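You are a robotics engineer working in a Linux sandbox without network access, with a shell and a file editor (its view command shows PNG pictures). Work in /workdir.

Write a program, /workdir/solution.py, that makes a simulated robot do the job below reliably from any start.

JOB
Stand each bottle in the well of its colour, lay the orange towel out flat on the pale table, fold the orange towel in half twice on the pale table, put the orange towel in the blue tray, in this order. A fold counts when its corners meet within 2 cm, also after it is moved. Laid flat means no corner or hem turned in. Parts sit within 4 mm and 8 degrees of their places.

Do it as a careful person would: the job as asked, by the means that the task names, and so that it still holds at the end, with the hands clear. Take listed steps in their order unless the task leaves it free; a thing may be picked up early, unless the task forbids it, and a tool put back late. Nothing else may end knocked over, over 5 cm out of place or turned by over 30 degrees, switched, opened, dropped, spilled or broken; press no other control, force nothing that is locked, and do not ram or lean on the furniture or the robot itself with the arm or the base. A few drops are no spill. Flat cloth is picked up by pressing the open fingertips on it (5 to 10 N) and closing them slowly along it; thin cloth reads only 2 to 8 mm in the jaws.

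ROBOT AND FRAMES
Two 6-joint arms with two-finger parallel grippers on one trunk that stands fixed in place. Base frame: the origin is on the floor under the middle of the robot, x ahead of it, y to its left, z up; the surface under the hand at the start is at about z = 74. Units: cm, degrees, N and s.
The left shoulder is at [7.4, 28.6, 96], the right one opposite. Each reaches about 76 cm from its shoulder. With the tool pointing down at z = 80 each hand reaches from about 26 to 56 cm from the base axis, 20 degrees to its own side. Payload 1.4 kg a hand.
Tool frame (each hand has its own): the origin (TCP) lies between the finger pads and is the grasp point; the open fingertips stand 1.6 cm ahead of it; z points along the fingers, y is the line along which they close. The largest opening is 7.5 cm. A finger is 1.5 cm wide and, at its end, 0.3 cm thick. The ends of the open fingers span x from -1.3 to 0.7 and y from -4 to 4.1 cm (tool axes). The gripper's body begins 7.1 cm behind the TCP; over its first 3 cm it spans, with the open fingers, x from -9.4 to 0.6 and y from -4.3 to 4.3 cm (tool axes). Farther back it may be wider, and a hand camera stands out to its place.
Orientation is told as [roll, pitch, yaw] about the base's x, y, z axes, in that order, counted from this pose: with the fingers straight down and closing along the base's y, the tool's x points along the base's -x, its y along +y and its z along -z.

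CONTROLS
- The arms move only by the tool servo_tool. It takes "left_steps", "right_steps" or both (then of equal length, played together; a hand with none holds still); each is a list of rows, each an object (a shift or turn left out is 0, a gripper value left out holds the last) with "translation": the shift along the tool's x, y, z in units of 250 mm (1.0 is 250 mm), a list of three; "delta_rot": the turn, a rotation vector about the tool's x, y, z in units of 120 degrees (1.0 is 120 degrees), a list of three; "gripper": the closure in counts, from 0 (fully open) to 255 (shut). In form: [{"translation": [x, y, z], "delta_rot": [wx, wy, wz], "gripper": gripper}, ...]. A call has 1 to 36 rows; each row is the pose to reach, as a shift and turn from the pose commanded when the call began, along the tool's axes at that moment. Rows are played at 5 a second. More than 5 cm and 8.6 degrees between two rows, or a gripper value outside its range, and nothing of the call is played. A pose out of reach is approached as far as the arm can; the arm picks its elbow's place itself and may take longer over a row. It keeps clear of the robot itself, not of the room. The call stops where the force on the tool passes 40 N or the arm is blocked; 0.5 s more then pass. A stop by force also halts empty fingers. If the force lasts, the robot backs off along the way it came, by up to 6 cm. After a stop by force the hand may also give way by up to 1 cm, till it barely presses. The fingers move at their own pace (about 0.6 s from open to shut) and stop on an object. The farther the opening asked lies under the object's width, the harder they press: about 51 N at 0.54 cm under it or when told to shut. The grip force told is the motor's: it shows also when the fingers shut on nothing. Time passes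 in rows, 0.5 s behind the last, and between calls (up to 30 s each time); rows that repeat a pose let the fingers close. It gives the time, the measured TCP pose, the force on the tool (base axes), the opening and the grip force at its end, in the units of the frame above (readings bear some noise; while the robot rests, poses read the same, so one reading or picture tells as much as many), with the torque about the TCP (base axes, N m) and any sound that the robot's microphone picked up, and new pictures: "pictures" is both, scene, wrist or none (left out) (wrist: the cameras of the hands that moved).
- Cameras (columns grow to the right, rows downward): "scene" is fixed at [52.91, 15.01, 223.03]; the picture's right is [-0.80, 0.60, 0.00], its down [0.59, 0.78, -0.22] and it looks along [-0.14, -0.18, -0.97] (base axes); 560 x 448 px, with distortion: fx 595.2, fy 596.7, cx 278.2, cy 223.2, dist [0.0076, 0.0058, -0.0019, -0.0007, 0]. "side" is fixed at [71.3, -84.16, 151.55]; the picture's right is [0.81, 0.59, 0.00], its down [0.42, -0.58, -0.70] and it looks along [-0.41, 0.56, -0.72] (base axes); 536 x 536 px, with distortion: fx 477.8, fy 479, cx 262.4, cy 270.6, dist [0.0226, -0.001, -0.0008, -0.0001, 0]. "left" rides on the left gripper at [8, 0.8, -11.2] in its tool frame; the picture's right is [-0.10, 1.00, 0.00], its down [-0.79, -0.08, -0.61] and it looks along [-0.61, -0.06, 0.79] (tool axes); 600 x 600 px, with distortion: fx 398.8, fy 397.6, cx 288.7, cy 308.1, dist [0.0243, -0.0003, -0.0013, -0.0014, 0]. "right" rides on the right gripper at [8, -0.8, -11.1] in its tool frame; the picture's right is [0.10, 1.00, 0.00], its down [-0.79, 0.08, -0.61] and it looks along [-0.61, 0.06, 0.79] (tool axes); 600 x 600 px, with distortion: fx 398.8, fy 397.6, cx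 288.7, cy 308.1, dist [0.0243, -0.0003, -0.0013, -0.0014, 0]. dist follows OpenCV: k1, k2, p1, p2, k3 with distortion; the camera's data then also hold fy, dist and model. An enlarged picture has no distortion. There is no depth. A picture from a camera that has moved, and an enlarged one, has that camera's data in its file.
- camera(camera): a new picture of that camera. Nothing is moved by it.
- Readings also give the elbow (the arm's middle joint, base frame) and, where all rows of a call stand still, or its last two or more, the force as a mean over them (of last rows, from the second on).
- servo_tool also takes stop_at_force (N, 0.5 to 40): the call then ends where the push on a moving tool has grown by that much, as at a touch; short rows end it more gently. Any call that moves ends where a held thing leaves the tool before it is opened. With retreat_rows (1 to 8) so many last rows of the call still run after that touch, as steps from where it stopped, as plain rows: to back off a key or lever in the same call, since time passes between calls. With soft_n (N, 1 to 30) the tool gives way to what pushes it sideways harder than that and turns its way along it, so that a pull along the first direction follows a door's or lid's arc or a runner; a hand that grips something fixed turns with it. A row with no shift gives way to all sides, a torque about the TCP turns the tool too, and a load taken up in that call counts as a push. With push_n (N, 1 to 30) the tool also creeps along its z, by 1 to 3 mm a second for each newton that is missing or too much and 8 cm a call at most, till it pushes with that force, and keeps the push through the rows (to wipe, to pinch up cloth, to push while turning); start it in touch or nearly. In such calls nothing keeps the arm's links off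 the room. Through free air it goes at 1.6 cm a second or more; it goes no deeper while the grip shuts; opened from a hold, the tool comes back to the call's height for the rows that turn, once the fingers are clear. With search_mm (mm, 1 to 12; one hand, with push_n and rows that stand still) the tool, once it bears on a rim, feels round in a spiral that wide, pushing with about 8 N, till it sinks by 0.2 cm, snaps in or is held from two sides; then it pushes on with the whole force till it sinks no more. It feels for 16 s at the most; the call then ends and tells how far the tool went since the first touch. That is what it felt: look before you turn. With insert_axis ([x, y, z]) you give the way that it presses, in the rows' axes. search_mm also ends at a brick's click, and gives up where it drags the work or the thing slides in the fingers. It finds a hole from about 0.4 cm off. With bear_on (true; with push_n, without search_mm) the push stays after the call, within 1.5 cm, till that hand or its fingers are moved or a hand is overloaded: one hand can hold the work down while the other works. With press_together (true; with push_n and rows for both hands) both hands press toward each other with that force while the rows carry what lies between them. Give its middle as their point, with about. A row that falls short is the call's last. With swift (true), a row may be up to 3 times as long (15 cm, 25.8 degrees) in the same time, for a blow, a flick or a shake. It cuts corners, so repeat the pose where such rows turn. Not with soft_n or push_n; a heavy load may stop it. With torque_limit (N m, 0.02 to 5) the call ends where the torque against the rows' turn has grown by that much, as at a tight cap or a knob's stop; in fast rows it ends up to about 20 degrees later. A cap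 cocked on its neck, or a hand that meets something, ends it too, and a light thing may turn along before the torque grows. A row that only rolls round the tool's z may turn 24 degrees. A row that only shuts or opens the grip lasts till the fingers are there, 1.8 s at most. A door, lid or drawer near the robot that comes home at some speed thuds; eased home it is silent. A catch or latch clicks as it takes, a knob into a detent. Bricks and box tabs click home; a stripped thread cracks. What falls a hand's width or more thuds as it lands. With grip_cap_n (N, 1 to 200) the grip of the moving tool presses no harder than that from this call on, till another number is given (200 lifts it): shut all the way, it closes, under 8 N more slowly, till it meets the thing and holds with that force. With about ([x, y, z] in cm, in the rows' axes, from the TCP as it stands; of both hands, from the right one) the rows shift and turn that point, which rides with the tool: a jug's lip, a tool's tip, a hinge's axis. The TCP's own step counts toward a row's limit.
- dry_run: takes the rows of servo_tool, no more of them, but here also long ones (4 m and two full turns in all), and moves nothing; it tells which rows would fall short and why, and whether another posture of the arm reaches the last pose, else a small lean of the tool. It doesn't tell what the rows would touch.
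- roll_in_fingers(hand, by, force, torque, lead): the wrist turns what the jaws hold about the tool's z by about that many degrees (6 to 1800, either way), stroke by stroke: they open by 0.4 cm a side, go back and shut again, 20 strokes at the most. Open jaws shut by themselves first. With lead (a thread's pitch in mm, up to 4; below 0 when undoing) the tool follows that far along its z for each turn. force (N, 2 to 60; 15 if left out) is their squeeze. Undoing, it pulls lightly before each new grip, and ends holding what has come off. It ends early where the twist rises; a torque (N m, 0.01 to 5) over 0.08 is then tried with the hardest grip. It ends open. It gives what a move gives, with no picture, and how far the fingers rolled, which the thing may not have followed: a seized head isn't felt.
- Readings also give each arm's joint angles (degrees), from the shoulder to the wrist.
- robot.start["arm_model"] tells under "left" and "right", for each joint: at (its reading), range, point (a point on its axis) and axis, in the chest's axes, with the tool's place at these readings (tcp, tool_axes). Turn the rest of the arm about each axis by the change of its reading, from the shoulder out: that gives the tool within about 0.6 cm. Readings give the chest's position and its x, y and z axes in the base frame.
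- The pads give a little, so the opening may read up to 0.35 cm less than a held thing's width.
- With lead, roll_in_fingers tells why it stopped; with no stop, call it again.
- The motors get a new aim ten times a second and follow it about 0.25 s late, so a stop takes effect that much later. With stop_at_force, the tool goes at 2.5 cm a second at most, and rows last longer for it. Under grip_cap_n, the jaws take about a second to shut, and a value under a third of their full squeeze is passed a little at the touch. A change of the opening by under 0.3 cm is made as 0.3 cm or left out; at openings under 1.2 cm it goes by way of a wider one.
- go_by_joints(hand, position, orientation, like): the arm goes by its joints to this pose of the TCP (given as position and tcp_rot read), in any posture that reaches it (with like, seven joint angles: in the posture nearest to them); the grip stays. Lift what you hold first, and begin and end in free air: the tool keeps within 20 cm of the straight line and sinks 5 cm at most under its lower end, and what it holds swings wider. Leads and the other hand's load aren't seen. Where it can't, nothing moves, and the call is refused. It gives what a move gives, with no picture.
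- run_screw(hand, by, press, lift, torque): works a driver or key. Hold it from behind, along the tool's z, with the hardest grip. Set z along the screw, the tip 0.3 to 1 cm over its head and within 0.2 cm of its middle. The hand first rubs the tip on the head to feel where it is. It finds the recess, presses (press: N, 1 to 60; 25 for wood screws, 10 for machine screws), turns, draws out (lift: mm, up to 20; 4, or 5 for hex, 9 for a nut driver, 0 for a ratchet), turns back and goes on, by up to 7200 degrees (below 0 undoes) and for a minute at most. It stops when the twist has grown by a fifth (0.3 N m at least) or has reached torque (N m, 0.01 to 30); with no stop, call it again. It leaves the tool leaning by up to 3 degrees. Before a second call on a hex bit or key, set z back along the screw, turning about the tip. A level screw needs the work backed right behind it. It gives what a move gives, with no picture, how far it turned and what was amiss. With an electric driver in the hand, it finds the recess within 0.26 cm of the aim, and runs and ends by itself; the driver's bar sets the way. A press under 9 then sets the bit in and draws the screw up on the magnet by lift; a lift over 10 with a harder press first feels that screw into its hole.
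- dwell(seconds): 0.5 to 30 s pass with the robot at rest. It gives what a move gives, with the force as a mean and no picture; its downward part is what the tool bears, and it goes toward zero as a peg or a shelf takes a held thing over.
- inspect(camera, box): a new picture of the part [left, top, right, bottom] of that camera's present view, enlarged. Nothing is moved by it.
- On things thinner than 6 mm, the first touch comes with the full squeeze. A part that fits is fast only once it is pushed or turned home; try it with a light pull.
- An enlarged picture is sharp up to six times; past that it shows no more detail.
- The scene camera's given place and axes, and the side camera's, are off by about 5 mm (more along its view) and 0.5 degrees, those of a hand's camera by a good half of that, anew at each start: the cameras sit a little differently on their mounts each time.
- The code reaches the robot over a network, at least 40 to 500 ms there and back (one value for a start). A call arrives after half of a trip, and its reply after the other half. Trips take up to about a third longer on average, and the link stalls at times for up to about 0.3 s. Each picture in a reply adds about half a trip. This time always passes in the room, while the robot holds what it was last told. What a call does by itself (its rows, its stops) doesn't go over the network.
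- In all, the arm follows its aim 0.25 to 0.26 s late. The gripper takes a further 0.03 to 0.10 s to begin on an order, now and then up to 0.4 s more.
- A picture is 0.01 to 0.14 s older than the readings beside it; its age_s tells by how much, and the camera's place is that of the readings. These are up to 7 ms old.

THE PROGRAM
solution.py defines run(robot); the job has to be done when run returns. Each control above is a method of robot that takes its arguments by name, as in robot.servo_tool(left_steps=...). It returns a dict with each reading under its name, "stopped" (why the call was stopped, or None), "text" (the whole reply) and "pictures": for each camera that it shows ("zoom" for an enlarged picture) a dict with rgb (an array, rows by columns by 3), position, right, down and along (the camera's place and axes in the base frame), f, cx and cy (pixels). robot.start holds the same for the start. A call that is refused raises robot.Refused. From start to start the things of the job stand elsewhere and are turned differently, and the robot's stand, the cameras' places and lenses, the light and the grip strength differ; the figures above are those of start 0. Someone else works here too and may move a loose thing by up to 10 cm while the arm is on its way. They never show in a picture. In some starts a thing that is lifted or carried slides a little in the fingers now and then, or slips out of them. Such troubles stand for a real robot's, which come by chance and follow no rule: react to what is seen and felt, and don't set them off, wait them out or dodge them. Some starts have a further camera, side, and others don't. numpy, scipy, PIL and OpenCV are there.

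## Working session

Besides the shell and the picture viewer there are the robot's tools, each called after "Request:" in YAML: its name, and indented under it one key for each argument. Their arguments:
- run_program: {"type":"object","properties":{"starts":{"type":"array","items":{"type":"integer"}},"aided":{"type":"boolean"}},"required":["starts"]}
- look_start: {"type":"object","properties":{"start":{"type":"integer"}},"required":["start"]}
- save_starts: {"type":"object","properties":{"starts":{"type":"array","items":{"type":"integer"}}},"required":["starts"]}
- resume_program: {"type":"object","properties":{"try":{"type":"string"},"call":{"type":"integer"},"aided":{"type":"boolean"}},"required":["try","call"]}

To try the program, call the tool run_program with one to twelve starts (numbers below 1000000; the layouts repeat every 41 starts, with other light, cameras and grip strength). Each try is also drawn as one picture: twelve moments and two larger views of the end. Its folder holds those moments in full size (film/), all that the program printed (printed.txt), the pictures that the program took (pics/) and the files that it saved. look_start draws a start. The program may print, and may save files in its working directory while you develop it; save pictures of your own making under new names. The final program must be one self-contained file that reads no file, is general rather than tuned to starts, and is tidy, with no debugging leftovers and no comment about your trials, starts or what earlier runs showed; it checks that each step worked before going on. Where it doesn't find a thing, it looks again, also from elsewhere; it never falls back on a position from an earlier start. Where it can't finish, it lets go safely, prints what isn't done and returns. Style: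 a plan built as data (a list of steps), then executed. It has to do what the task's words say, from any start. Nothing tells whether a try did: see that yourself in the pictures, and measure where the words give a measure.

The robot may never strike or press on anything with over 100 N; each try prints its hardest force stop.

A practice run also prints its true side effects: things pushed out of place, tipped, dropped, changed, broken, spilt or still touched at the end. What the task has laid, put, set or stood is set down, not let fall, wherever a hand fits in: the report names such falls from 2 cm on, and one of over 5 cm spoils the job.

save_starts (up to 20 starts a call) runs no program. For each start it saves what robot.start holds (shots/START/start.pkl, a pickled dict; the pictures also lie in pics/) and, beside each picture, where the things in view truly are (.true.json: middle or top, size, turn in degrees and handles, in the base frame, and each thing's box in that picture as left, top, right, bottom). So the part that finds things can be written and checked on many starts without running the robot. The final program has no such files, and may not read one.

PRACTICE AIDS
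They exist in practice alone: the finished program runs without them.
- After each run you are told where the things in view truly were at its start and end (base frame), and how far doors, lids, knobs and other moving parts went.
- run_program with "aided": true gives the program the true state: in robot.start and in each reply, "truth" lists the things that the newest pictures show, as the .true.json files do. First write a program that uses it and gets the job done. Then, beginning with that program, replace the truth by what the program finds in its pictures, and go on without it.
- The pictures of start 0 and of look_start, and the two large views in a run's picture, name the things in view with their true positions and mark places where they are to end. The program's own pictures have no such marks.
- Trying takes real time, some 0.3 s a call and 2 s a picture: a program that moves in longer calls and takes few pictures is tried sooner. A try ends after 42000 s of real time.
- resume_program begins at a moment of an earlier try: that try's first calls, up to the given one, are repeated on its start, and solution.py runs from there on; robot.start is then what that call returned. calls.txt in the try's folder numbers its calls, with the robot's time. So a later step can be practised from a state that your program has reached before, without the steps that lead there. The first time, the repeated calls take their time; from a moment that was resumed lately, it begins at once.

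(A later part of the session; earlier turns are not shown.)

View /workdir/viz/a.jpg

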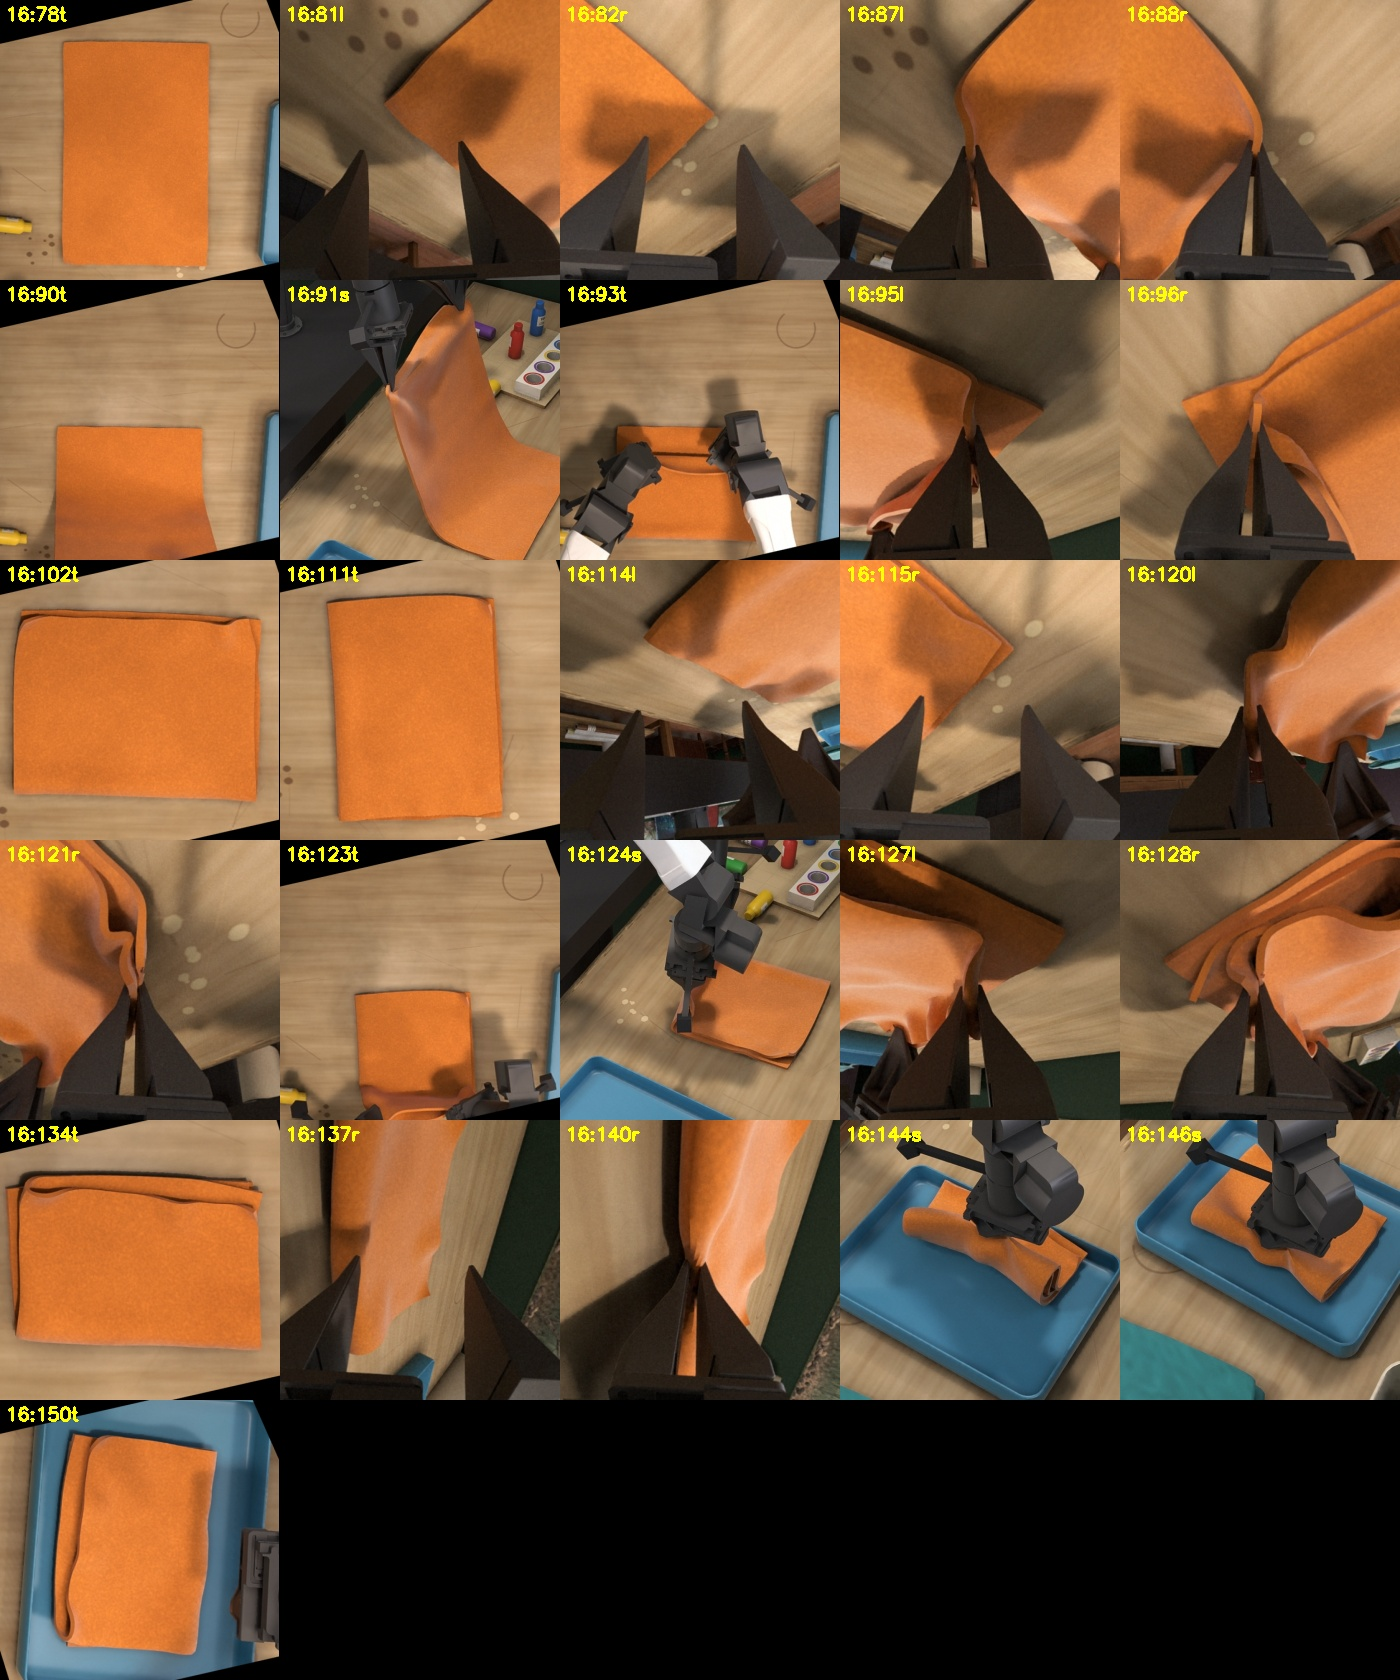

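```bash
cd /workdir && cat > dev/g.py <<'E'
#!/usr/bin/env python3
# g.py RUNPREFIX: true corners, relative to the lowest, in the frame of the towel's own sides (a = out over the hems, b = out over the fold-2 open side)
import sys,os,glob;sys.path.insert(0,'/workdir/dev');os.chdir('/tmp')
from v import *
from sol import *
def row(t):
    c=np.array(t['own_corners']);o=np.array(t['corners']);m=np.array(t['centre'])
    if not 0.2<t['lies_open']<0.6: return
    e=np.roll(o,-1,0)-o;e[:,2]=0
    ang=np.degrees(np.angle(np.sum(np.exp(4j*np.radians(bearing(e))))))/4
    dirs=heading(ang+90*np.arange(4));mid=c.mean(0)-m;mid[2]=0
    a=dirs[(dirs@mid).argmax()];b=np.cross(UP,a)
    f=lambda p,q:'(%5.1f %5.1f z%4.1f)'%((p-q)@a,(p-q)@b,p[2]-q[2])
    if t['lies_open']>0.4:
        P=sorted([sorted([c[0],c[3]],key=lambda p:p[2]),sorted([c[1],c[2]],key=lambda p:p[2])],key=lambda p:-p[0]@b)
        return 'half L '+f(P[0][1],P[0][0])+' R '+f(P[1][1],P[1][0])
    k=c[:,2].argmin();order=[k,3-k,(3-k)^1,k^1]
    d=lambda i,j:norm((c[order[i]]-c[order[j]])[:2])
    return 'quart '+' '.join(f(c[i],c[k]) for i in order[1:])+'  pairs 12 %.1f 34 %.1f 23 %.1f 14 %.1f | 13 %.1f 24 %.1f'%(d(0,1),d(2,3),d(1,2),d(0,3),d(0,2),d(1,3))
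for d in sorted(glob.glob('/workdir/runs/'+sys.argv[1]+'*')):
    r=os.path.basename(d);print(r);last=None
    if not os.path.exists(d+'/views.pkl'): continue
    for v in views(r):
        t=v.truth.get('orange towel')
        if t and v.name=='scene' and min(v.openings.values())>3:
            s=row(t)
            if s and s!=last: print('  ',v.n,s)
            last=s
E
python3 dev/g.py 050
```

```text
050_start12
   3 quart (  7.6  20.9 z 0.2) ( 17.9   1.0 z 0.4) ( 12.3  -2.6 z 0.0)  pairs 12 22.2 34 6.7 23 22.4 14 12.5 | 13 18.0 24 23.9
   140 half L ( -1.5   0.9 z 1.7) R (  0.5   2.3 z 0.5)
   149 half L ( -1.4   0.9 z 1.7) R (  0.7   2.2 z 0.5)
   172 quart ( -0.7   1.3 z 0.5) (  0.6  -0.2 z 1.5) ( -0.9  -0.4 z 1.6)  pairs 12 1.5 34 1.5 23 2.0 14 1.0 | 13 0.6 24 1.7
050_start16
   3 quart (-10.0  20.2 z 0.1) ( 13.2  12.9 z 0.0) ( 10.2   5.9 z 0.0)  pairs 12 22.6 34 7.7 23 24.3 14 11.8 | 13 18.5 24 24.7
   101 half L ( -1.0  -0.4 z 2.4) R (  0.2   1.6 z 0.6)
   110 half L ( -1.1  -0.4 z 2.4) R (  0.0   1.1 z 0.6)
   133 quart ( -0.5   0.2 z 1.0) (  0.7  -0.7 z 1.6) ( -0.4  -2.2 z 3.1)  pairs 12 0.5 34 1.8 23 1.5 14 2.2 | 13 1.0 24 2.4
   149 quart ( -0.1   0.4 z 0.8) (  0.8   0.3 z 1.6) (  0.5  -1.8 z 3.0)  pairs 12 0.4 34 2.1 23 0.9 14 1.8 | 13 0.9 24 2.3
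050_start19
   3 quart (-10.5  21.6 z 0.2) ( 12.3  14.7 z 1.7) (  9.1   7.3 z 0.0)  pairs 12 24.0 34 8.1 23 23.9 14 11.7 | 13 19.2 24 24.3
   152 half L ( -0.4   0.1 z 0.5) R ( -0.1   0.2 z 0.8)
   161 half L ( -0.3   0.0 z 0.5) R ( -0.1   0.1 z 0.9)
   184 quart ( -0.4   0.0 z 0.5) ( -0.6   0.5 z 1.8) ( -2.1  -1.5 z 1.5)  pairs 12 0.4 34 2.6 23 0.5 14 2.6 | 13 0.8 24 2.3
   201 quart ( -0.1   0.2 z 0.5) ( -0.3   0.8 z 1.8) ( -1.1  -1.6 z 1.6)  pairs 12 0.2 34 2.6 23 0.7 14 1.9 | 13 0.9 24 2.1
050_start2
   3 quart (-10.0  22.1 z 0.2) ( 12.3  13.3 z 2.2) (  9.5   6.8 z 0.0)  pairs 12 24.2 34 7.1 23 24.0 14 11.6 | 13 18.1 24 24.8
050_start23
   3 quart ( -6.0  20.7 z 0.1) ( 15.1  12.3 z 2.3) ( 10.9   4.3 z 0.0)  pairs 12 21.6 34 9.0 23 22.6 14 11.7 | 13 19.5 24 23.6
   100 half L (  0.1  -0.2 z 1.4) R ( -0.0   1.4 z 0.8)
   109 half L (  0.2  -0.3 z 1.4) R ( -0.4   0.7 z 0.8)
050_start25
   3 quart (  2.1  21.7 z 0.2) ( 17.3   7.5 z 3.1) ( 12.1   1.1 z 0.0)  pairs 12 21.8 34 8.2 23 20.8 14 12.2 | 13 18.8 24 22.9
   54 half L (-13.0 -10.3 z 1.1) R (-18.6  -1.8 z 1.0)
   153 half L ( -0.8   0.7 z 0.6) R ( -0.0   1.1 z 0.5)
   162 half L ( -0.5   0.4 z 0.6) R ( -0.1   1.0 z 0.6)
   185 quart ( -0.6   0.5 z 0.3) ( -0.2   1.0 z 1.2) ( -1.3  -0.4 z 1.4)  pairs 12 0.7 34 1.8 23 0.7 14 1.4 | 13 1.0 24 1.1
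   203 quart ( -0.4   0.4 z 0.5) ( -0.2   0.8 z 1.3) ( -1.5  -1.4 z 1.5)  pairs 12 0.6 34 2.5 23 0.4 14 2.1 | 13 0.8 24 2.1
050_start27
   3 quart (-10.0  20.6 z 0.1) ( 12.8  12.5 z 2.6) ( 10.0   6.5 z 0.0)  pairs 12 22.9 34 6.6 23 24.2 14 12.0 | 13 17.9 24 24.5
   163 half L ( -1.3   0.7 z 0.0) R ( -0.8   0.6 z 0.6)
   195 quart ( -1.3   0.7 z 0.0) ( -1.8   0.5 z 1.3) ( -2.1  -0.6 z 1.3)  pairs 12 1.5 34 1.2 23 0.5 14 2.2 | 13 1.9 24 1.6
050_start7
   3 quart ( -9.7  20.9 z 0.2) ( 13.1  13.2 z 2.3) ( 10.1   6.5 z 0.0)  pairs 12 23.1 34 7.4 23 24.1 14 12.0 | 13 18.6 24 24.5
   101 half L (  0.2   0.2 z 1.3) R ( -0.2   1.8 z 1.8)
   110 half L (  0.3   0.3 z 1.3) R ( -0.3   1.6 z 1.6)
   137 quart (  7.1 -25.2 z 0.9) (  7.6 -27.6 z 0.0) ( -6.8  -1.7 z 0.0)  pairs 12 26.2 34 29.6 23 2.5 14 7.0 | 13 28.6 24 27.3
   165 quart (  9.1  19.2 z 0.0) ( -3.9  23.9 z 2.1) ( -0.6  -2.6 z 2.4)  pairs 12 21.2 34 26.7 23 13.9 14 2.7 | 13 24.2 24 23.9
```

```bash
cd /workdir
python3 dev/mkres.py 050_start16; awk -F'[][ ]' '$2>=83 && $2<=100' runs/050_start16/log.txt | sed 's/array//g;s/np.float64//g;s/, .insert_axis[^}]*//;s/  */ /g' | cut -c1-200
cat > src/t25.py <<'E'
PICS=True
def snap(rig,tag=''):
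    for h in HANDS: rig.hand_view(h)
    c=np.array(truth('orange towel')['own_corners'])
    dbg('SNAP',tag,c.ravel())
def run(robot):
    rig=resumed_rig(robot)
    outward={h:heading(s*SPLAY) for h,s in HANDS.items()}
    aims, widths = {hand: rig.arms[hand].aim for hand in outward}, np.arange(1.5, 5.6)
    def leg(hand, width, along, rise):
        aim = aims[hand]
        drift = aim.R[:, 1] * np.sign(aim.R[:, 1] @ outward[hand])
        pose = shifted(aim, drift * (width - 0.5) / 2 + along * outward[hand] + rise * UP)
        lowest = placed(pose, FINGERTIP)[2] - abs(drift[2]) * width / 2
        pose=shifted(pose, max(TABLE_Z + 0.9 - lowest, 0) * UP)
        dbg('inner',hand,placed(pose,FINGERTIP)-drift*width/2,drift)
        return pose
    snap(rig)
    rig.move({hand: [leg(hand, w, 0, 0) for w in widths] for hand in aims}, opening=widths, loaded=True);snap(rig,'open')
    for path in ([(.7,.2),(.9,-1.1),(1.1,-1.1)],[(1.3,.3),(1.8,.2)],[(2,-1.1),(2.2,-1.1)],[(2.4,.3),(3,2),(3.5,4)]):
        rig.move({hand: [leg(hand, 5.5, *p) for p in path] for hand in aims}, speed=6, loaded=True);snap(rig,path)
E
python3 dev/build.py res t25
```

```text
[83 159s] mv l tip [28.89 -0.69 74.84] err [0.12 0.08 0.17] 0.57 F [ 0.8 -1.4 -0.7] w 5.52 
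[83 159s] mv r tip [ 28.45 -27.56 74.61] err [ 0.15 -0.14 0.01] 0.34 F [-0.2 0.1 3.7] w 5.5 
[84 163s] mv l tip [30.73 -2.11 74.14] err [-0.25 0.34 -0.54] 1.03 F [-2.1 0.4 7.1] w 0.39 {'push_n': 6} 
[85 167s] mv r tip [ 30.47 -26.28 74.55] err [-0.13 -0.43 -0.05] 0.74 F [-1.6 0.4 4.7] w 0.25 {'push_n': 6} 
[86 168s] mv l tip [30.99 -2.47 77.15] err [ 0.22 -0.31 -0.48] 0.31 F [ 0. -0.8 -0.8] w 0.39 
[86 168s] mv r tip [ 30.65 -26.08 77.9 ] err [ 0.16 0.19 -0.16] 0.37 F [ 0.6 -0.1 -2. ] w 0.25 
[88 168s] TRUE [ 30.5 -25.2 79.2 31.7 -2.1 77.3 73. 1. 74.3 73. -28.6 74.3] top 79.5 open 0.98 gaps03,12,01,23 [42.64 41.42 23.13 29.6 ]
[88 168s] carry [('l', ([32.72, -1.31, 80. ]), ([-15., 0., -0.])), ('r', ([ 32.11, -26.84, 80. ]), ([0., 0., 0.]))] 0.4
[88 168s] carry [('l', ([ 33.72, -1.34, 101. ]), ([-15., -15., -0.])), ('r', ([ 33.11, -26.86, 101. ]), ([ -0., -15., -0.]))] 1.15
[89 172s] mv l tip [ 33.76 -1.78 101. ] err [ 0.06 -0.43 0.02] 1.22 F [-0.2 0.2 -1.4] w 0.39 
[89 172s] mv r tip [ 33.21 -26.4 100.7 ] err [ 0.12 0.44 -0.3 ] 1.41 F [-0.7 0.7 -2. ] w 0.25 
[90 172s] far edge [30.28 0.99 0. ] 0.45 {'left': ([ 3.06, -2.62, 0.13]), 'right': ([3.35, 2.26, 0.55])}
[91 172s] TRUE [ 33. -25. 101.9 34.1 -1.4 101.1 58.3 1.2 74.3 58. -28.1 74.3] top 103.2 open 0.58 gaps03,12,01,23 [25.19 24.34 23.63 29.3 ]
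[91 172s] carry [('l', ([42.88, 0.14, 88.25]), ([-15., -0., 0.])), ('r', ([ 42.17, -25.38, 88.25]), ([0., 0., 0.]))] 0.74
[91 172s] carry [('l', ([47.88, 0. , 81. ]), ([-15., -15., -0.])), ('r', ([ 47.16, -25.52, 81. ]), ([0., 0., 0.]))] 0.67
[91 172s] carry [('l', ([51.88, -0.11, 77.3 ]), ([-15., -15., 0.])), ('r', ([ 51.16, -25.63, 77.3 ]), ([0., 0., 0.]))] 0.62
[92 178s] mv l tip [52.06 -0.58 77.6 ] err [ 0.19 -0.44 0.31] 1.78 F [-2.8 1.1 0.4] w 0.39 
[92 178s] mv r tip [ 51.56 -25.05 77.26] err [ 0.4 0.55 -0.04] 1.5 F [-4.7 0.4 0.7] w 0.25 
[93 178s] crease 98 [0.37 0.74]
[93 178s] carry [('l', ([52.6 , -0.12, 76. ]), ([-15., -15., 0.])), ('r', ([ 52.67, -25.65, 76. ]), ([0., 0., 0.]))] 0.55
[94 180s] mv l tip [52.82 -0.64 76.37] err [ 0.23 -0.49 0.38] 1.55 F [-1.7 -1.3 -0.1] w 0.39 
[94 180s] mv r tip [ 53.05 -25.15 75.98] err [ 0.38 0.49 -0.02] 0.88 F [ 2.7 1.7 -0.5] w 0.25 
[96 180s] TRUE [ 54. -23.9 77.1 53.3 -0.6 76.6 58.3 1.2 74.3 56.7 -28.1 74.3] top 79.3 open 0.52 gaps03,12,01,23 [ 4.99 5.31 23.31 29.34]
[97 183s] mv l tip [54.65 1.31 76.33] err [ 0.06 -0.07 0.2 ] 0.38 F [-3.5 2.1 -0.1] w 5.5 
[97 183s] mv r tip [ 54.78 -26.76 75.98] err [ 0.09 0.36 -0.02] 0.32 F [-2.7 -0.3 -0.3] w 5.54 
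[98 187s] mv l tip [57.32 3.57 80.12] err [-0.03 0.11 -0.04] 0.55 F [-0.4 0.6 0.9] w 5.5 
[98 187s] mv r tip [ 55.36 -29.06 79.48] err [ 0.24 0.34 -0.31] 0.24 F [-0.5 1.4 -0.9] w 5.54 
[99 189s] mv l tip [54.08 6.59 88.02] err [-0.26 0.12 0.02] 0.89 F [2.9 0.2 0.8] w 5.5 
[99 189s] mv r tip [ 49.39 -29.09 87.77] err [ 0.27 0.31 -0.23] 0.23 F [5.4 0.8 0. ] w 5.54 
[100 193s] mv l tip [19. 7.16 98.21] err [ 0.01 -0.32 0.18] 0.16 F [ 1.2 -2.9 0.7] w 5.5 
[100 193s] mv r tip [ 22.63 -49.99 98.1 ] err [-0.08 -0.07 0.06] 0.26 F [ 1.5 -1.5 0.8] w 5.54 
2347 lines
```

Request:
resume_program:
  try: "050_start16"
  call: 94
  aided: true

```text
start 16: the program ran to its end; ended at 198 s after 21 calls; force stops 0; side effects: none; picture: runs/051_start16/film.png
truly, at the start (base frame, cm): white bottle holder middle [44.4, 27.6, 76.3], turned -96.0 degrees; green treatment bottle middle [24.9, 21.9, 75.4], turned 84.0 degrees; blue treatment bottle middle [36.9, 38.2, 78.9], turned 95.0 degrees; yellow treatment bottle middle [36.0, 11.4, 75.4], turned -6.0 degrees; purple treatment bottle middle [25.0, 33.1, 75.4], turned -97.0 degrees; red treatment bottle middle [35.9, 27.7, 78.9], turned -109.0 degrees; orange towel middle [43.4, -6.2, 76.3], its own corners [[52.8, -7.5, 74.3], [47.9, 3.2, 74.3], [41.2, 6.9, 74.3], [31.7, -15.5, 74.4]], 29% lying open; pale table top [55.0, -24.2, 74.0], turned 90.0 degrees; towel tray top [44.2, -51.7, 74.4], turned -94.0 degrees; small project board middle [39.5, 28.2, 74.4], turned -96.0 degrees
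truly, at the end (base frame, cm): white bottle holder middle [44.4, 27.6, 76.3], turned -96.0 degrees; green treatment bottle middle [24.9, 21.9, 75.4], turned 84.0 degrees; blue treatment bottle middle [36.9, 38.2, 78.9], turned 95.0 degrees; yellow treatment bottle middle [36.0, 11.4, 75.4], turned -6.0 degrees; purple treatment bottle middle [25.0, 33.1, 75.4], turned -97.0 degrees; red treatment bottle middle [35.9, 27.7, 78.9], turned -109.0 degrees; orange towel middle [47.0, -13.0, 74.6], its own corners [[57.4, -26.8, 74.9], [57.2, 0.9, 76.7], [58.3, 1.2, 74.3], [57.1, -28.2, 74.3]], 51% lying open; pale table top [55.0, -24.2, 74.0], turned 90.0 degrees; towel tray top [44.2, -51.7, 74.4], turned -94.0 degrees; blue tray middle [44.2, -51.7, 75.7], turned -94.0 degrees; small project board middle [39.5, 28.2, 74.4], turned -96.0 degrees
```

```bash
cd /workdir; grep -E "SNAP| mv |inner left" runs/051_start16/log.txt | sed 's/  */ /g' | cut -c1-170; python3 dev/s.py 051_start16 6 260 0 99
```

```text
[6 0s] SNAP [ 54. -23.9 77.1 53.3 -0.6 76.6 58.3 1.2 74.3 56.7 -28.1 74.3]
[6 0s] inner left [52.63 -0.78 76.37] [0.81 0.58 0.05]
[6 0s] inner left [52.63 -0.78 76.37] [0.81 0.58 0.05]
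[6 0s] inner left [52.63 -0.78 76.37] [0.81 0.58 0.05]
[6 0s] inner left [52.63 -0.78 76.37] [0.81 0.58 0.05]
[6 0s] inner left [52.63 -0.78 76.37] [0.81 0.58 0.05]
[7 186s] mv l tip [54.69 1.3 76.42] err [-0.17 0.45 -0.1 ] 1.51 F [ 2.8 -0.6 0.8] w 5.47 
[7 186s] mv r tip [ 54.75 -26.75 75.91] err [-0.29 -0.16 -0.05] 0.78 F [-5.7 -0.3 0.9] w 5.54 
[9 186s] SNAP open [ 55.4 -23.2 76. 56.5 1. 77.4 58.3 1.2 74.3 57.1 -28.1 74.3]
[9 186s] inner left [53.2 -0.37 76.57] [0.81 0.58 0.05]
[9 186s] inner left [53.36 -0.25 75.27] [0.81 0.58 0.05]
[9 186s] inner left [53.52 -0.14 75.27] [0.81 0.58 0.05]
[10 189s] mv l tip [55.63 2.04 75.23] err [-0.12 0.54 -0.19] 1.7 F [-1.5 1. 0.6] w 5.5 
[10 189s] mv r tip [ 55.54 -27.43 75.1 ] err [-0.38 -0.2 0.2 ] 1.07 F [-6.5 1.4 3.4] w 5.54 
[12 189s] SNAP [(0.7, 0.2), (0.9, -1.1), (1.1, -1.1)] [ 56. -24. 75. 57.2 0.9 76.6 58.3 1.2 74.3 57.1 -28.1 74.3]
[12 189s] inner left [53.68 -0.02 76.67] [0.81 0.58 0.05]
[12 189s] inner left [54.09 0.27 76.57] [0.81 0.58 0.05]
[13 191s] mv l tip [56.1 2.48 76.48] err [-0.22 0.57 -0.24] 1.65 F [-6.9 3.1 0.4] w 5.47 
[13 191s] mv r tip [ 55.88 -27.83 76.17] err [-0.05 -0.13 -0.03] 0.68 F [-1.9 -0.3 0.8] w 5.52 
[15 191s] SNAP [(1.3, 0.3), (1.8, 0.2)] [ 56.2 -24.4 75. 57.2 0.9 76.7 58.3 1.2 74.3 57.1 -28.1 74.3]
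[15 191s] inner left [54.25 0.39 75.27] [0.81 0.58 0.05]
[15 191s] inner left [54.41 0.51 75.27] [0.81 0.58 0.05]
[16 194s] mv l tip [56.46 2.66 75.28] err [-0.18 0.51 -0.14] 1.71 F [-2.6 1.2 0.3] w 5.5 
[16 194s] mv r tip [ 55.95 -28.07 75.14] err [-0.19 -0.13 0.12] 0.92 F [5.5 1.8 2.3] w 5.54 
[18 194s] SNAP [(2, -1.1), (2.2, -1.1)] [ 56.3 -24.5 74.9 57.3 1. 76.5 58.3 1.2 74.3 57.1 -28.1 74.3]
[18 194s] inner left [54.57 0.63 76.67] [0.81 0.58 0.05]
[18 194s] inner left [55.06 0.98 78.37] [0.81 0.58 0.05]
[18 194s] inner left [55.46 1.27 80.37] [0.81 0.58 0.05]
[19 197s] mv l tip [57.31 3.59 80.21] err [-0.12 0.54 -0.35] 1.9 F [-3. 1.3 0.5] w 5.47 
[19 197s] mv r tip [ 55.14 -29.01 79.59] err [-0.15 -0.14 -0.12] 0.85 F [-4.7 -0.6 0. ] w 5.54 
[21 197s] SNAP [(2.4, 0.3), (3, 2), (3.5, 4)] [ 57.4 -26.8 74.9 57.2 0.9 76.7 58.3 1.2 74.3 57.1 -28.2 74.3]
12
```

View /workdir/viz/a.jpg

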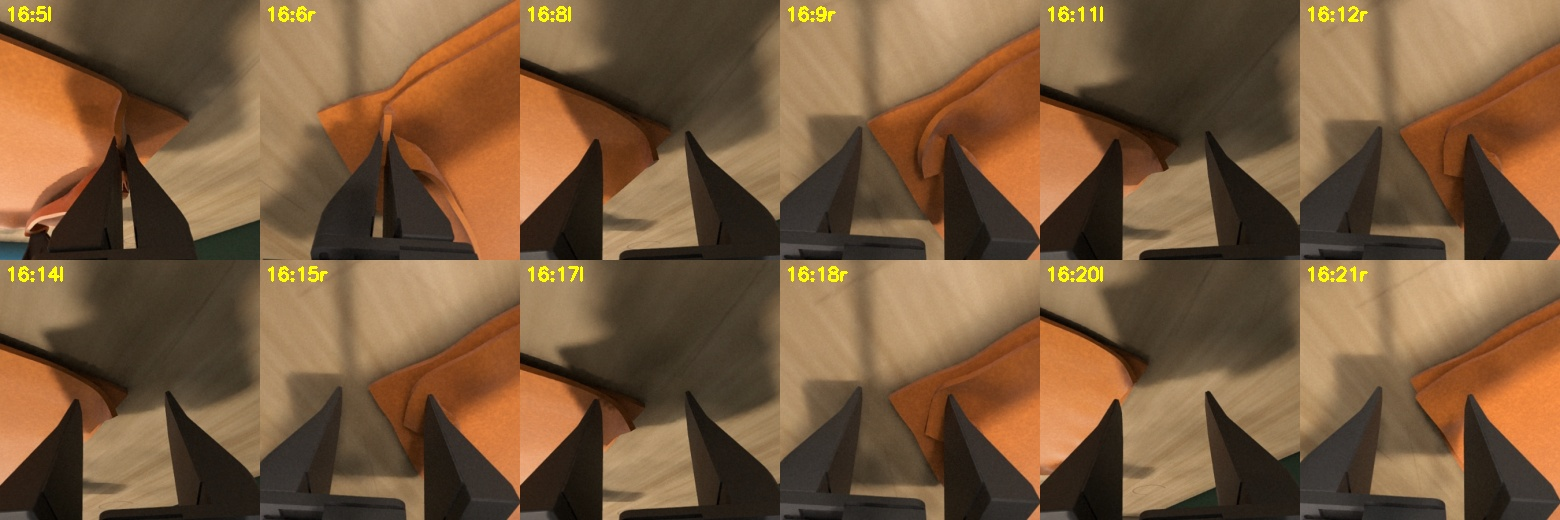

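```bash
cd /workdir
cat > dev/x2.py <<'E'
import sys,os,re;sys.path.insert(0,'/workdir/dev');os.chdir('/tmp')
from v import *
from sol import *
for s in (7,12,16,19,23,25,27):
    r=f'050_start{s}';V=views(r);log=open(f'/workdir/runs/{r}/log.txt').read()
    n0=int(re.search(r'\[(\d+) \d+s\] STEP fold the towel in half 1',log)[1])
    g=lambda k:[v for v in V if v.n==n0+k][0]
    W=[v for v in V if n0<v.n<n0+22 and v.name!='scene'];S=[v for v in V if n0<=v.n<n0+26 and v.name=='scene']
    no=lambda p:p[:,0]<0
    sh=fit_sheet(find_towel(S[0],no));near=edge_between(*sh.corners[:2])
    hid=lambda v:(lambda p:np.any([hidden_by(h,t,v.pose.p,p) for h,t in v.tools.items()],axis=0))
    far=find_far_edge(find_towel(S[1],hid(S[1])),near,sh.sides[2]+.3)
    fc=[placed(far,[0,k*sh.sides[2]/2,0]) for k in (1,-1)]
    def wc(v,p,out):
        grid=Grid.around(p,3,0.04);m=morph(mask_from_above(v,(tint(v)[...,0]>.27)&(v.rgb[...,0]>70),grid,74.4),cv2.MORPH_OPEN,3);P=grid.point(np.argwhere(m))
        return P[(P@out).argmax()] if len(P) else p*np.nan
    def tc(v,p):
        c=np.array(v.truth['orange towel']['own_corners']);c=c[c[:,2]<75.9];return c[norm(c-p).argmin()]
    print(s,'w',sh.sides[[0,2]],end=' ')
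    for k,sd in enumerate((1,-1)):
        print('| near wrist-scene',(wc(W[k],sh.corners[k],heading(180-45*sd))-sh.corners[k])[:2],'far',(wc(W[4+k],fc[k],heading(45*sd))-fc[k])[:2],end='')
    print()
    print('      true-scene near',[(tc(S[0],p)-p)[:2] for p in sh.corners[:2]],'far',[(tc(W[4],p)-p)[:2] for p in fc])
    print('     ',re.findall(r"far edge .*?(\{'left.*)",log[log.index('STEP fold the towel in half 1'):])[0].replace('array',''),'tips',[(local(far,placed(W[4].tools[h],FINGERTIP))-[0,sd*sh.sides[2]/2,0]) for h,sd in HANDS.items()])
E
python3 dev/x2.py 2>&1 | sed 's/array//g;s/  */ /g'
```

```text
7 w [28.95 29.13] | near wrist-scene [-0.24 -0.8 ] far [ 0.04 -0.16]| near wrist-scene [-0.08 0.2 ] far [-0.04 -0.32]
 true-scene near [([-0.96, 0.24]), ([-0.9, 0.3])] far [([-1.12, 0.5 ]), ([-0.94, 0.22])]
 {'left': ([ 2.92, -2.72, 0.34]), 'right': ([2.97, 2.85, 0.52])} tips [([-4.13, -1.92, 2.2 ]), ([-5.74, 3.91, 1.84])]
12 w [29.01 29.31] | near wrist-scene [-0.68 -0.52] far [ 0.24 -0.32]| near wrist-scene [ 0.08 -0.08] far [-0.28 -0.44]
 true-scene near [([0.3 , 0.18]), ([0.44, 0.05])] far [([ 0.33, -0.1 ]), ([ 0.3 , -0.12])]
 {'left': ([ 2.77, -2.55, 0.76]), 'right': ([2.63, 2.69, 0.23])} tips [([-4.9 , -1.26, 2.34]), ([-3.97, 3.04, 2.06])]
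16 w [29.06 29.59] | near wrist-scene [-0.44 -0.12] far [-0.32 0.08]| near wrist-scene [ 0.12 -0.44] far [-1.36 0.04]
 true-scene near [([0.35, 0.3 ]), ([0.53, 0.16])] far [([0.35, 0.1 ]), ([-0.77, 0.39])]
 {'left': ([ 3.06, -2.62, 0.13]), 'right': ([3.35, 2.26, 0.55])} tips [([-5.1 , -1.82, 2.37]), ([-4.47, 3.27, 1.98])]
19 w [28.65 29.26] | near wrist-scene [-0.44 -0.52] far [ 0.36 -1.6 ]| near wrist-scene [0. 0.2] far [-0.92 -0.52]
 true-scene near [([-1.29, -0.59]), ([-1.22, -0.66])] far [([-1.94, -1.75]), ([-2.35, -1.32])]
 {'left': ([ 2.81, -2.5 , 0.52]), 'right': ([3.02, 2.12, 0.28])} tips [([-4.29, -1.57, 2.22]), ([-5.28, 2.48, 1.97])]
23 w [28.72 29.35] | near wrist-scene [-0.96 -1.08] far [ 1.64 -1.04]| near wrist-scene [ 0.68 -0.8 ] far [1.2 0.24]
 true-scene near [([0.51, 0.57]), ([1.11, 0.5 ])] far [([1.85, 0.68]), ([1.77, 1.81])]
 {'left': ([ 2.83, -3.07, 0.97]), 'right': ([2.18, 3.44, 0.55])} tips [([-0.99, -1.92, 2.18]), ([-0.37, 4.02, 2.05])]
25 w [28.97 29.35] | near wrist-scene [-0.56 -0.68] far [ 0.36 -1.2 ]| near wrist-scene [-0.64 0.36] far [-0.24 -0.12]
 true-scene near [([-0.14, 0. ]), ([-0.38, -0.04])] far [([-0.39, -0.46]), ([-0.33, -0.41])]
 {'left': ([ 3.12, -2.47, 0.7 ]), 'right': ([3.3 , 2.4 , 0.18])} tips [([-4.41, -1.44, 1.95]), ([-4.74, 3.18, 1.93])]
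27 w [29.01 29.12] | near wrist-scene [-0.6 -0.52] far [ 0.84 -1.48]| near wrist-scene [-0.32 -0.12] far [-0.12 -0.12]
 true-scene near [([-0.21, -0.33]), ([-0.47, -0.58])] far [([-0.56, -0.77]), ([-0.59, -0.74])]
 {'left': ([ 2.76, -2.38, 0.78]), 'right': ([2.85, 2.4 , 0.4 ])} tips [([-3.69, -0.97, 2.21]), ([-4.18, 2.69, 2.05])]
```

```bash
cd /workdir
cat > dev/x3.py <<'E'
import sys,os,re;sys.path.insert(0,'/workdir/dev');os.chdir('/tmp')
from v import *
from sol import *
I=[]
for s in (12,19,25,27):
    r=f'050_start{s}';V=views(r);log=open(f'/workdir/runs/{r}/log.txt').read()
    n0=int(re.search(r'\[(\d+) \d+s\] STEP fold the towel in half again 1',log)[1])
    W=[v for v in V if n0<v.n<n0+20 and v.name=='right'];S=[v for v in V if n0+20<v.n<n0+25 and v.name=='scene'][-1]
    c=np.array(W[0].truth['orange towel']['own_corners']);k=sorted(np.argsort(c[:,0])[:2],key=lambda i:c[i,2]);f=sorted(np.argsort(c[:,0])[2:],key=lambda i:c[i,2])
    print(s,re.findall(r"far edge .*?(\{'left.*)",log[log.index('STEP fold the towel in half again 1'):])[0].replace('array',''))
    for v in W+[S]:
        c=np.array(v.truth['orange towel']['own_corners']);tip=placed((W[2] if v is S else v).tools['right'],FINGERTIP)
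        print('   ',v.n,'B',c[k[0]]-tip,'A',c[k[1]]-tip,'1',c[f[0]]-tip,'w',v.openings['right'])
    cc=S.point(np.array(S.rgb.shape[1::-1])/2,74)
    I+=[v.rgb[0:450,75:525] for v in W]+[S.from_above(S.rgb,Grid.around(cc,14,.05),75)[::-1,::-1]]
montage(I,4,'/workdir/viz/a.jpg',['']*16,360)
E
python3 dev/x3.py 2>&1 | sed 's/array//g;s/  */ /g'
```

```text
12 {'left': ([ 2.9 , -3.61, 1.14]), 'right': ([3.5 , 2.88, 0.43])}
 154 B [-0.8 -1.77 -5.68] A [ 1.4 -2.47 -5.18] 1 [28.9 -2.27 -5.48] w 5.98
 160 B [ 0.41 -0.38 1.67] A [ 1.21 -2.08 3.17] 1 [26.11 -3.78 -2.93] w 0.43
 167 B [ 0.58 -0.48 1.68] A [-0.32 -2.58 2.68] 1 [ 3.28 -3.38 -2.42] w 0.43
 173 B [ 2.88 -2.58 -1.02] A [ 3.08 -4.08 -1.12] 1 [ 3.28 -3.48 -2.62] w 5.54
19 {'left': ([ 3. , -3.61, 0.7 ]), 'right': ([3.07, 3.21, 0.73])}
 166 B [-2.54 -2.12 -5.9 ] A [-2.44 -2.02 -5. ] 1 [26.66 -1.42 -5.3 ] w 5.96
 172 B [-1.57 -0.96 -0.03] A [-1.37 -1.36 1.07] 1 [24.23 -2.76 -2.93] w 0.61
 179 B [-1.38 -0.5 0.13] A [-1.88 -1.3 1.03] 1 [ 2.12 -3.4 -2.57] w 0.58
 185 B [ 0.52 -1.5 -1.27] A [ 2.72 -2.9 -0.97] 1 [ 2.22 -3.5 -2.77] w 5.49
25 {'left': ([ 2.96, -3.48, 1.01]), 'right': ([3.45, 3.05, 0.35])}
 167 B [-1.7 -1.86 -5.5 ] A [-0.7 -1.66 -4.9 ] 1 [27.9 0.14 -5.3 ] w 5.98
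 173 B [-0.27 -0.33 1.45] A [ 0.23 -1.23 3.55] 1 [25.33 -1.73 -2.65] w 0.43
 180 B [-0.08 -0.33 1.72] A [-0.78 -1.93 3.52] 1 [ 3.62 -3.03 -2.38] w 0.43
 186 B [ 3.22 -1.83 -1.08] A [ 4.72 -2.83 -1.28] 1 [ 3.72 -3.13 -2.48] w 5.49
27 {'left': ([ 2.99, -3.18, 0.92]), 'right': ([2.98, 3.66, 0.76])}
 177 B [-1.86 -2.31 -5.7 ] A [-1.16 -1.61 -5.1 ] 1 [27.24 -6.21 -5.4 ] w 5.97
 183 B [-0.42 -0.47 0.16] A [-0.52 -0.47 0.86] 1 [24.38 -7.67 -2.94] w 0.43
 190 B [-0.06 -0.17 0.32] A [ 0.14 -0.27 0.92] 1 [ 2.24 -4.57 -2.68] w 0.43
 196 B [ 1.94 -2.37 -1.38] A [ 3.04 -2.87 -1.38] 1 [ 2.24 -4.57 -2.68] w 5.54
```

View /workdir/viz/a.jpg

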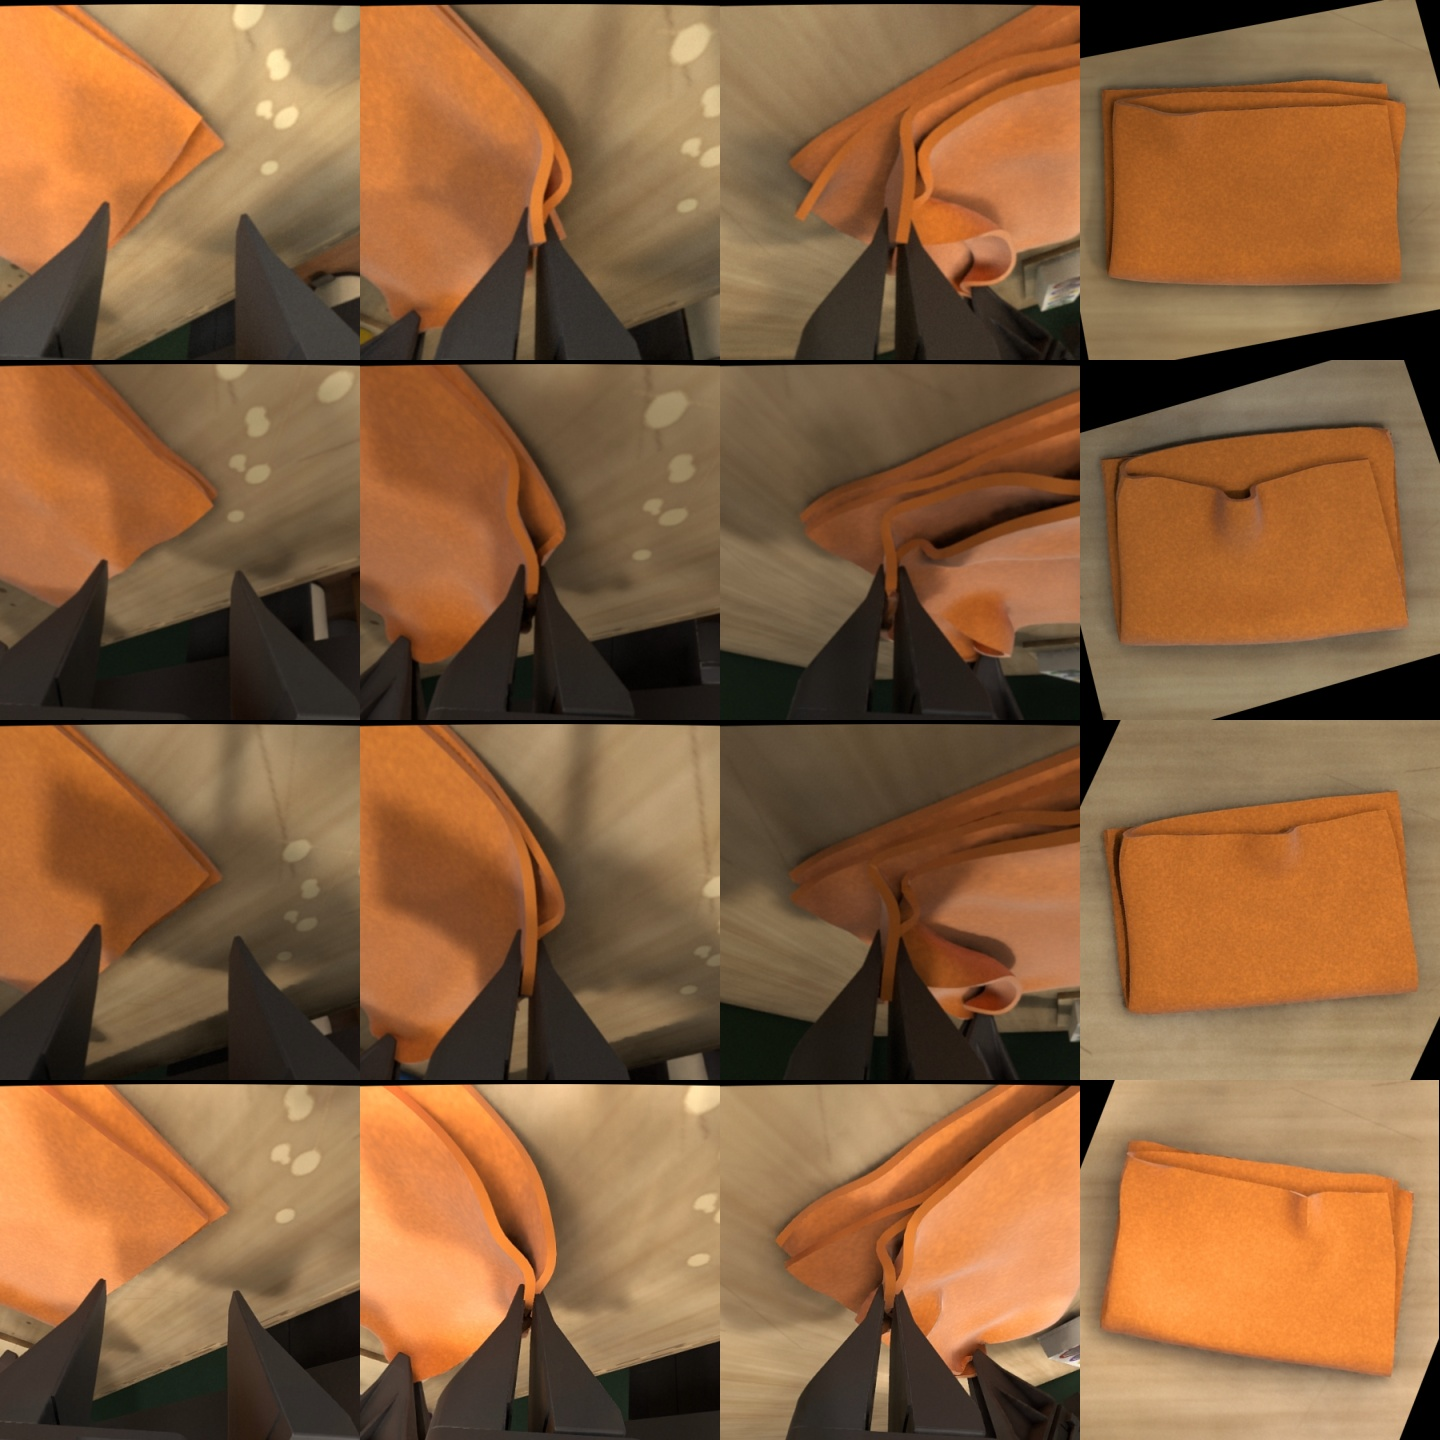

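```bash
cd /workdir
cat > src/t26.py <<'E'
PICS=True
def snap(rig,tag=''):
    for h in HANDS: rig.hand_view(h)
    c=np.array(truth('orange towel')['own_corners'])
    dbg('SNAP',tag,c.ravel())
def run(robot):
    rig=resumed_rig(robot)
    line=edge_between(*(a.tip for a in rig.arms.values()))
    outward={h:line.R@heading(s*SPLAY) for h,s in HANDS.items()}
    aims, widths = {hand: rig.arms[hand].aim for hand in outward}, np.arange(1.5, 5.6)
    def leg(hand, width, ahead=0, out=0, z=None):
        aim = aims[hand]
        drift = aim.R[:, 1] * np.sign(aim.R[:, 1] @ outward[hand])
        return shifted(aim, drift * (width - 0.5) / 2 + line.R@[ahead,HANDS[hand]*out,0 if z is None else TABLE_Z+z-placed(aim,FINGERTIP)[2]])
    rig.move({hand: [leg(hand, w) for w in widths] for hand in aims}, opening=widths, loaded=True)
    rig.move({hand: [leg(hand, 5.5,0,-1,4),leg(hand,3,1,-3.5,5)] for hand in aims}, loaded=True);snap(rig,'open')
    rig.move({hand: [leg(hand, .5,1.5,-3.5,z) for z in (5,4.8,4.5,3,1.8,1.2)] for hand in aims}, opening=0., loaded=True);snap(rig,'down')
    rig.move({hand: [leg(hand, .5,*p,1.2) for p in [(1.5,-3.5)]*3+[(2.6,1.0)]] for hand in aims}, speed=4, push_n=2);snap(rig,'stroked')
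    rig.move({hand: [shifted(a.aim,4*UP)] for hand,a in rig.arms.items()},speed=8);snap(rig,'up')
E
python3 dev/build.py res t26
```

```text
2345 lines
```

Request:
resume_program:
  try: "050_start16"
  call: 94
  aided: true

```text
start 16: the program ran to its end; ended at 197 s after 17 calls; force stops 0; side effects: none; picture: runs/052_start16/film.png
truly, at the start (base frame, cm): white bottle holder middle [44.4, 27.6, 76.3], turned -96.0 degrees; green treatment bottle middle [24.9, 21.9, 75.4], turned 84.0 degrees; blue treatment bottle middle [36.9, 38.2, 78.9], turned 95.0 degrees; yellow treatment bottle middle [36.0, 11.4, 75.4], turned -6.0 degrees; purple treatment bottle middle [25.0, 33.1, 75.4], turned -97.0 degrees; red treatment bottle middle [35.9, 27.7, 78.9], turned -109.0 degrees; orange towel middle [43.4, -6.2, 76.3], its own corners [[52.8, -7.5, 74.3], [47.9, 3.2, 74.3], [41.2, 6.9, 74.3], [31.7, -15.5, 74.4]], 29% lying open; pale table top [55.0, -24.2, 74.0], turned 90.0 degrees; towel tray top [44.2, -51.7, 74.4], turned -94.0 degrees; small project board middle [39.5, 28.2, 74.4], turned -96.0 degrees
truly, at the end (base frame, cm): white bottle holder middle [44.4, 27.6, 76.3], turned -96.0 degrees; green treatment bottle middle [24.9, 21.9, 75.4], turned 84.0 degrees; blue treatment bottle middle [36.9, 38.2, 78.9], turned 95.0 degrees; yellow treatment bottle middle [36.0, 11.4, 75.4], turned -6.0 degrees; purple treatment bottle middle [25.0, 33.1, 75.4], turned -97.0 degrees; red treatment bottle middle [35.9, 27.7, 78.9], turned -109.0 degrees; orange towel middle [48.3, -15.7, 74.6], its own corners [[57.7, -31.1, 75.1], [59.6, -2.3, 76.2], [60.2, -2.6, 74.3], [57.5, -32.0, 74.3]], 52% lying open; pale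 table top [55.0, -24.2, 74.0], turned 90.0 degrees; towel tray top [44.2, -51.7, 74.4], turned -94.0 degrees; blue tray middle [44.2, -51.7, 75.7], turned -94.0 degrees; small project board middle [39.5, 28.2, 74.4], turned -96.0 degrees
```

```bash
cd /workdir && cat > dev/sn.sh <<'E'
#!/bin/bash
cd /workdir; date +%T; r=$(ls runs | tail -1); echo $r; grep -E "SNAP|${1:-push_n}" runs/$r/log.txt | sed "s/  */ /g;s/, .insert_axis[^}]*//" | cut -c1-200; grep -A12 Traceback runs/$r/printed.txt; python3 dev/s.py $r ${2:-4} ${3:-280} 0 999
E
chmod +x dev/sn.sh; dev/sn.sh
```

```text
03:03:00
052_start16
[8 186s] SNAP open [ 57.5 -27.1 75.2 57.3 0.8 76.7 58.3 1.3 74.3 57.1 -28.2 74.3]
[11 189s] SNAP down [ 57.5 -27.1 75.3 57.4 0.8 76.7 58.4 1.2 74.3 57.1 -28.2 74.3]
[12 193s] mv l tip [55.23 0.76 74.01] err [-0.18 0.34 -1.2 ] 1.78 F [ 0.9 0.3 -0.6] w 0.0 {'push_n': 2} 
[12 193s] mv r tip [ 55.27 -25.98 75.1 ] err [-0.33 0.12 -0.1 ] 1.0 F [-2.9 1.1 5.2] w 0.0 {'push_n': 2} 
[14 193s] SNAP stroked [ 57.8 -31.1 75.3 59.5 -2.3 76.2 60.2 -2.6 74.3 57.6 -32. 74.3]
[17 196s] SNAP up [ 57.7 -31.1 75.1 59.6 -2.3 76.2 60.2 -2.6 74.3 57.5 -32. 74.3]
8
```

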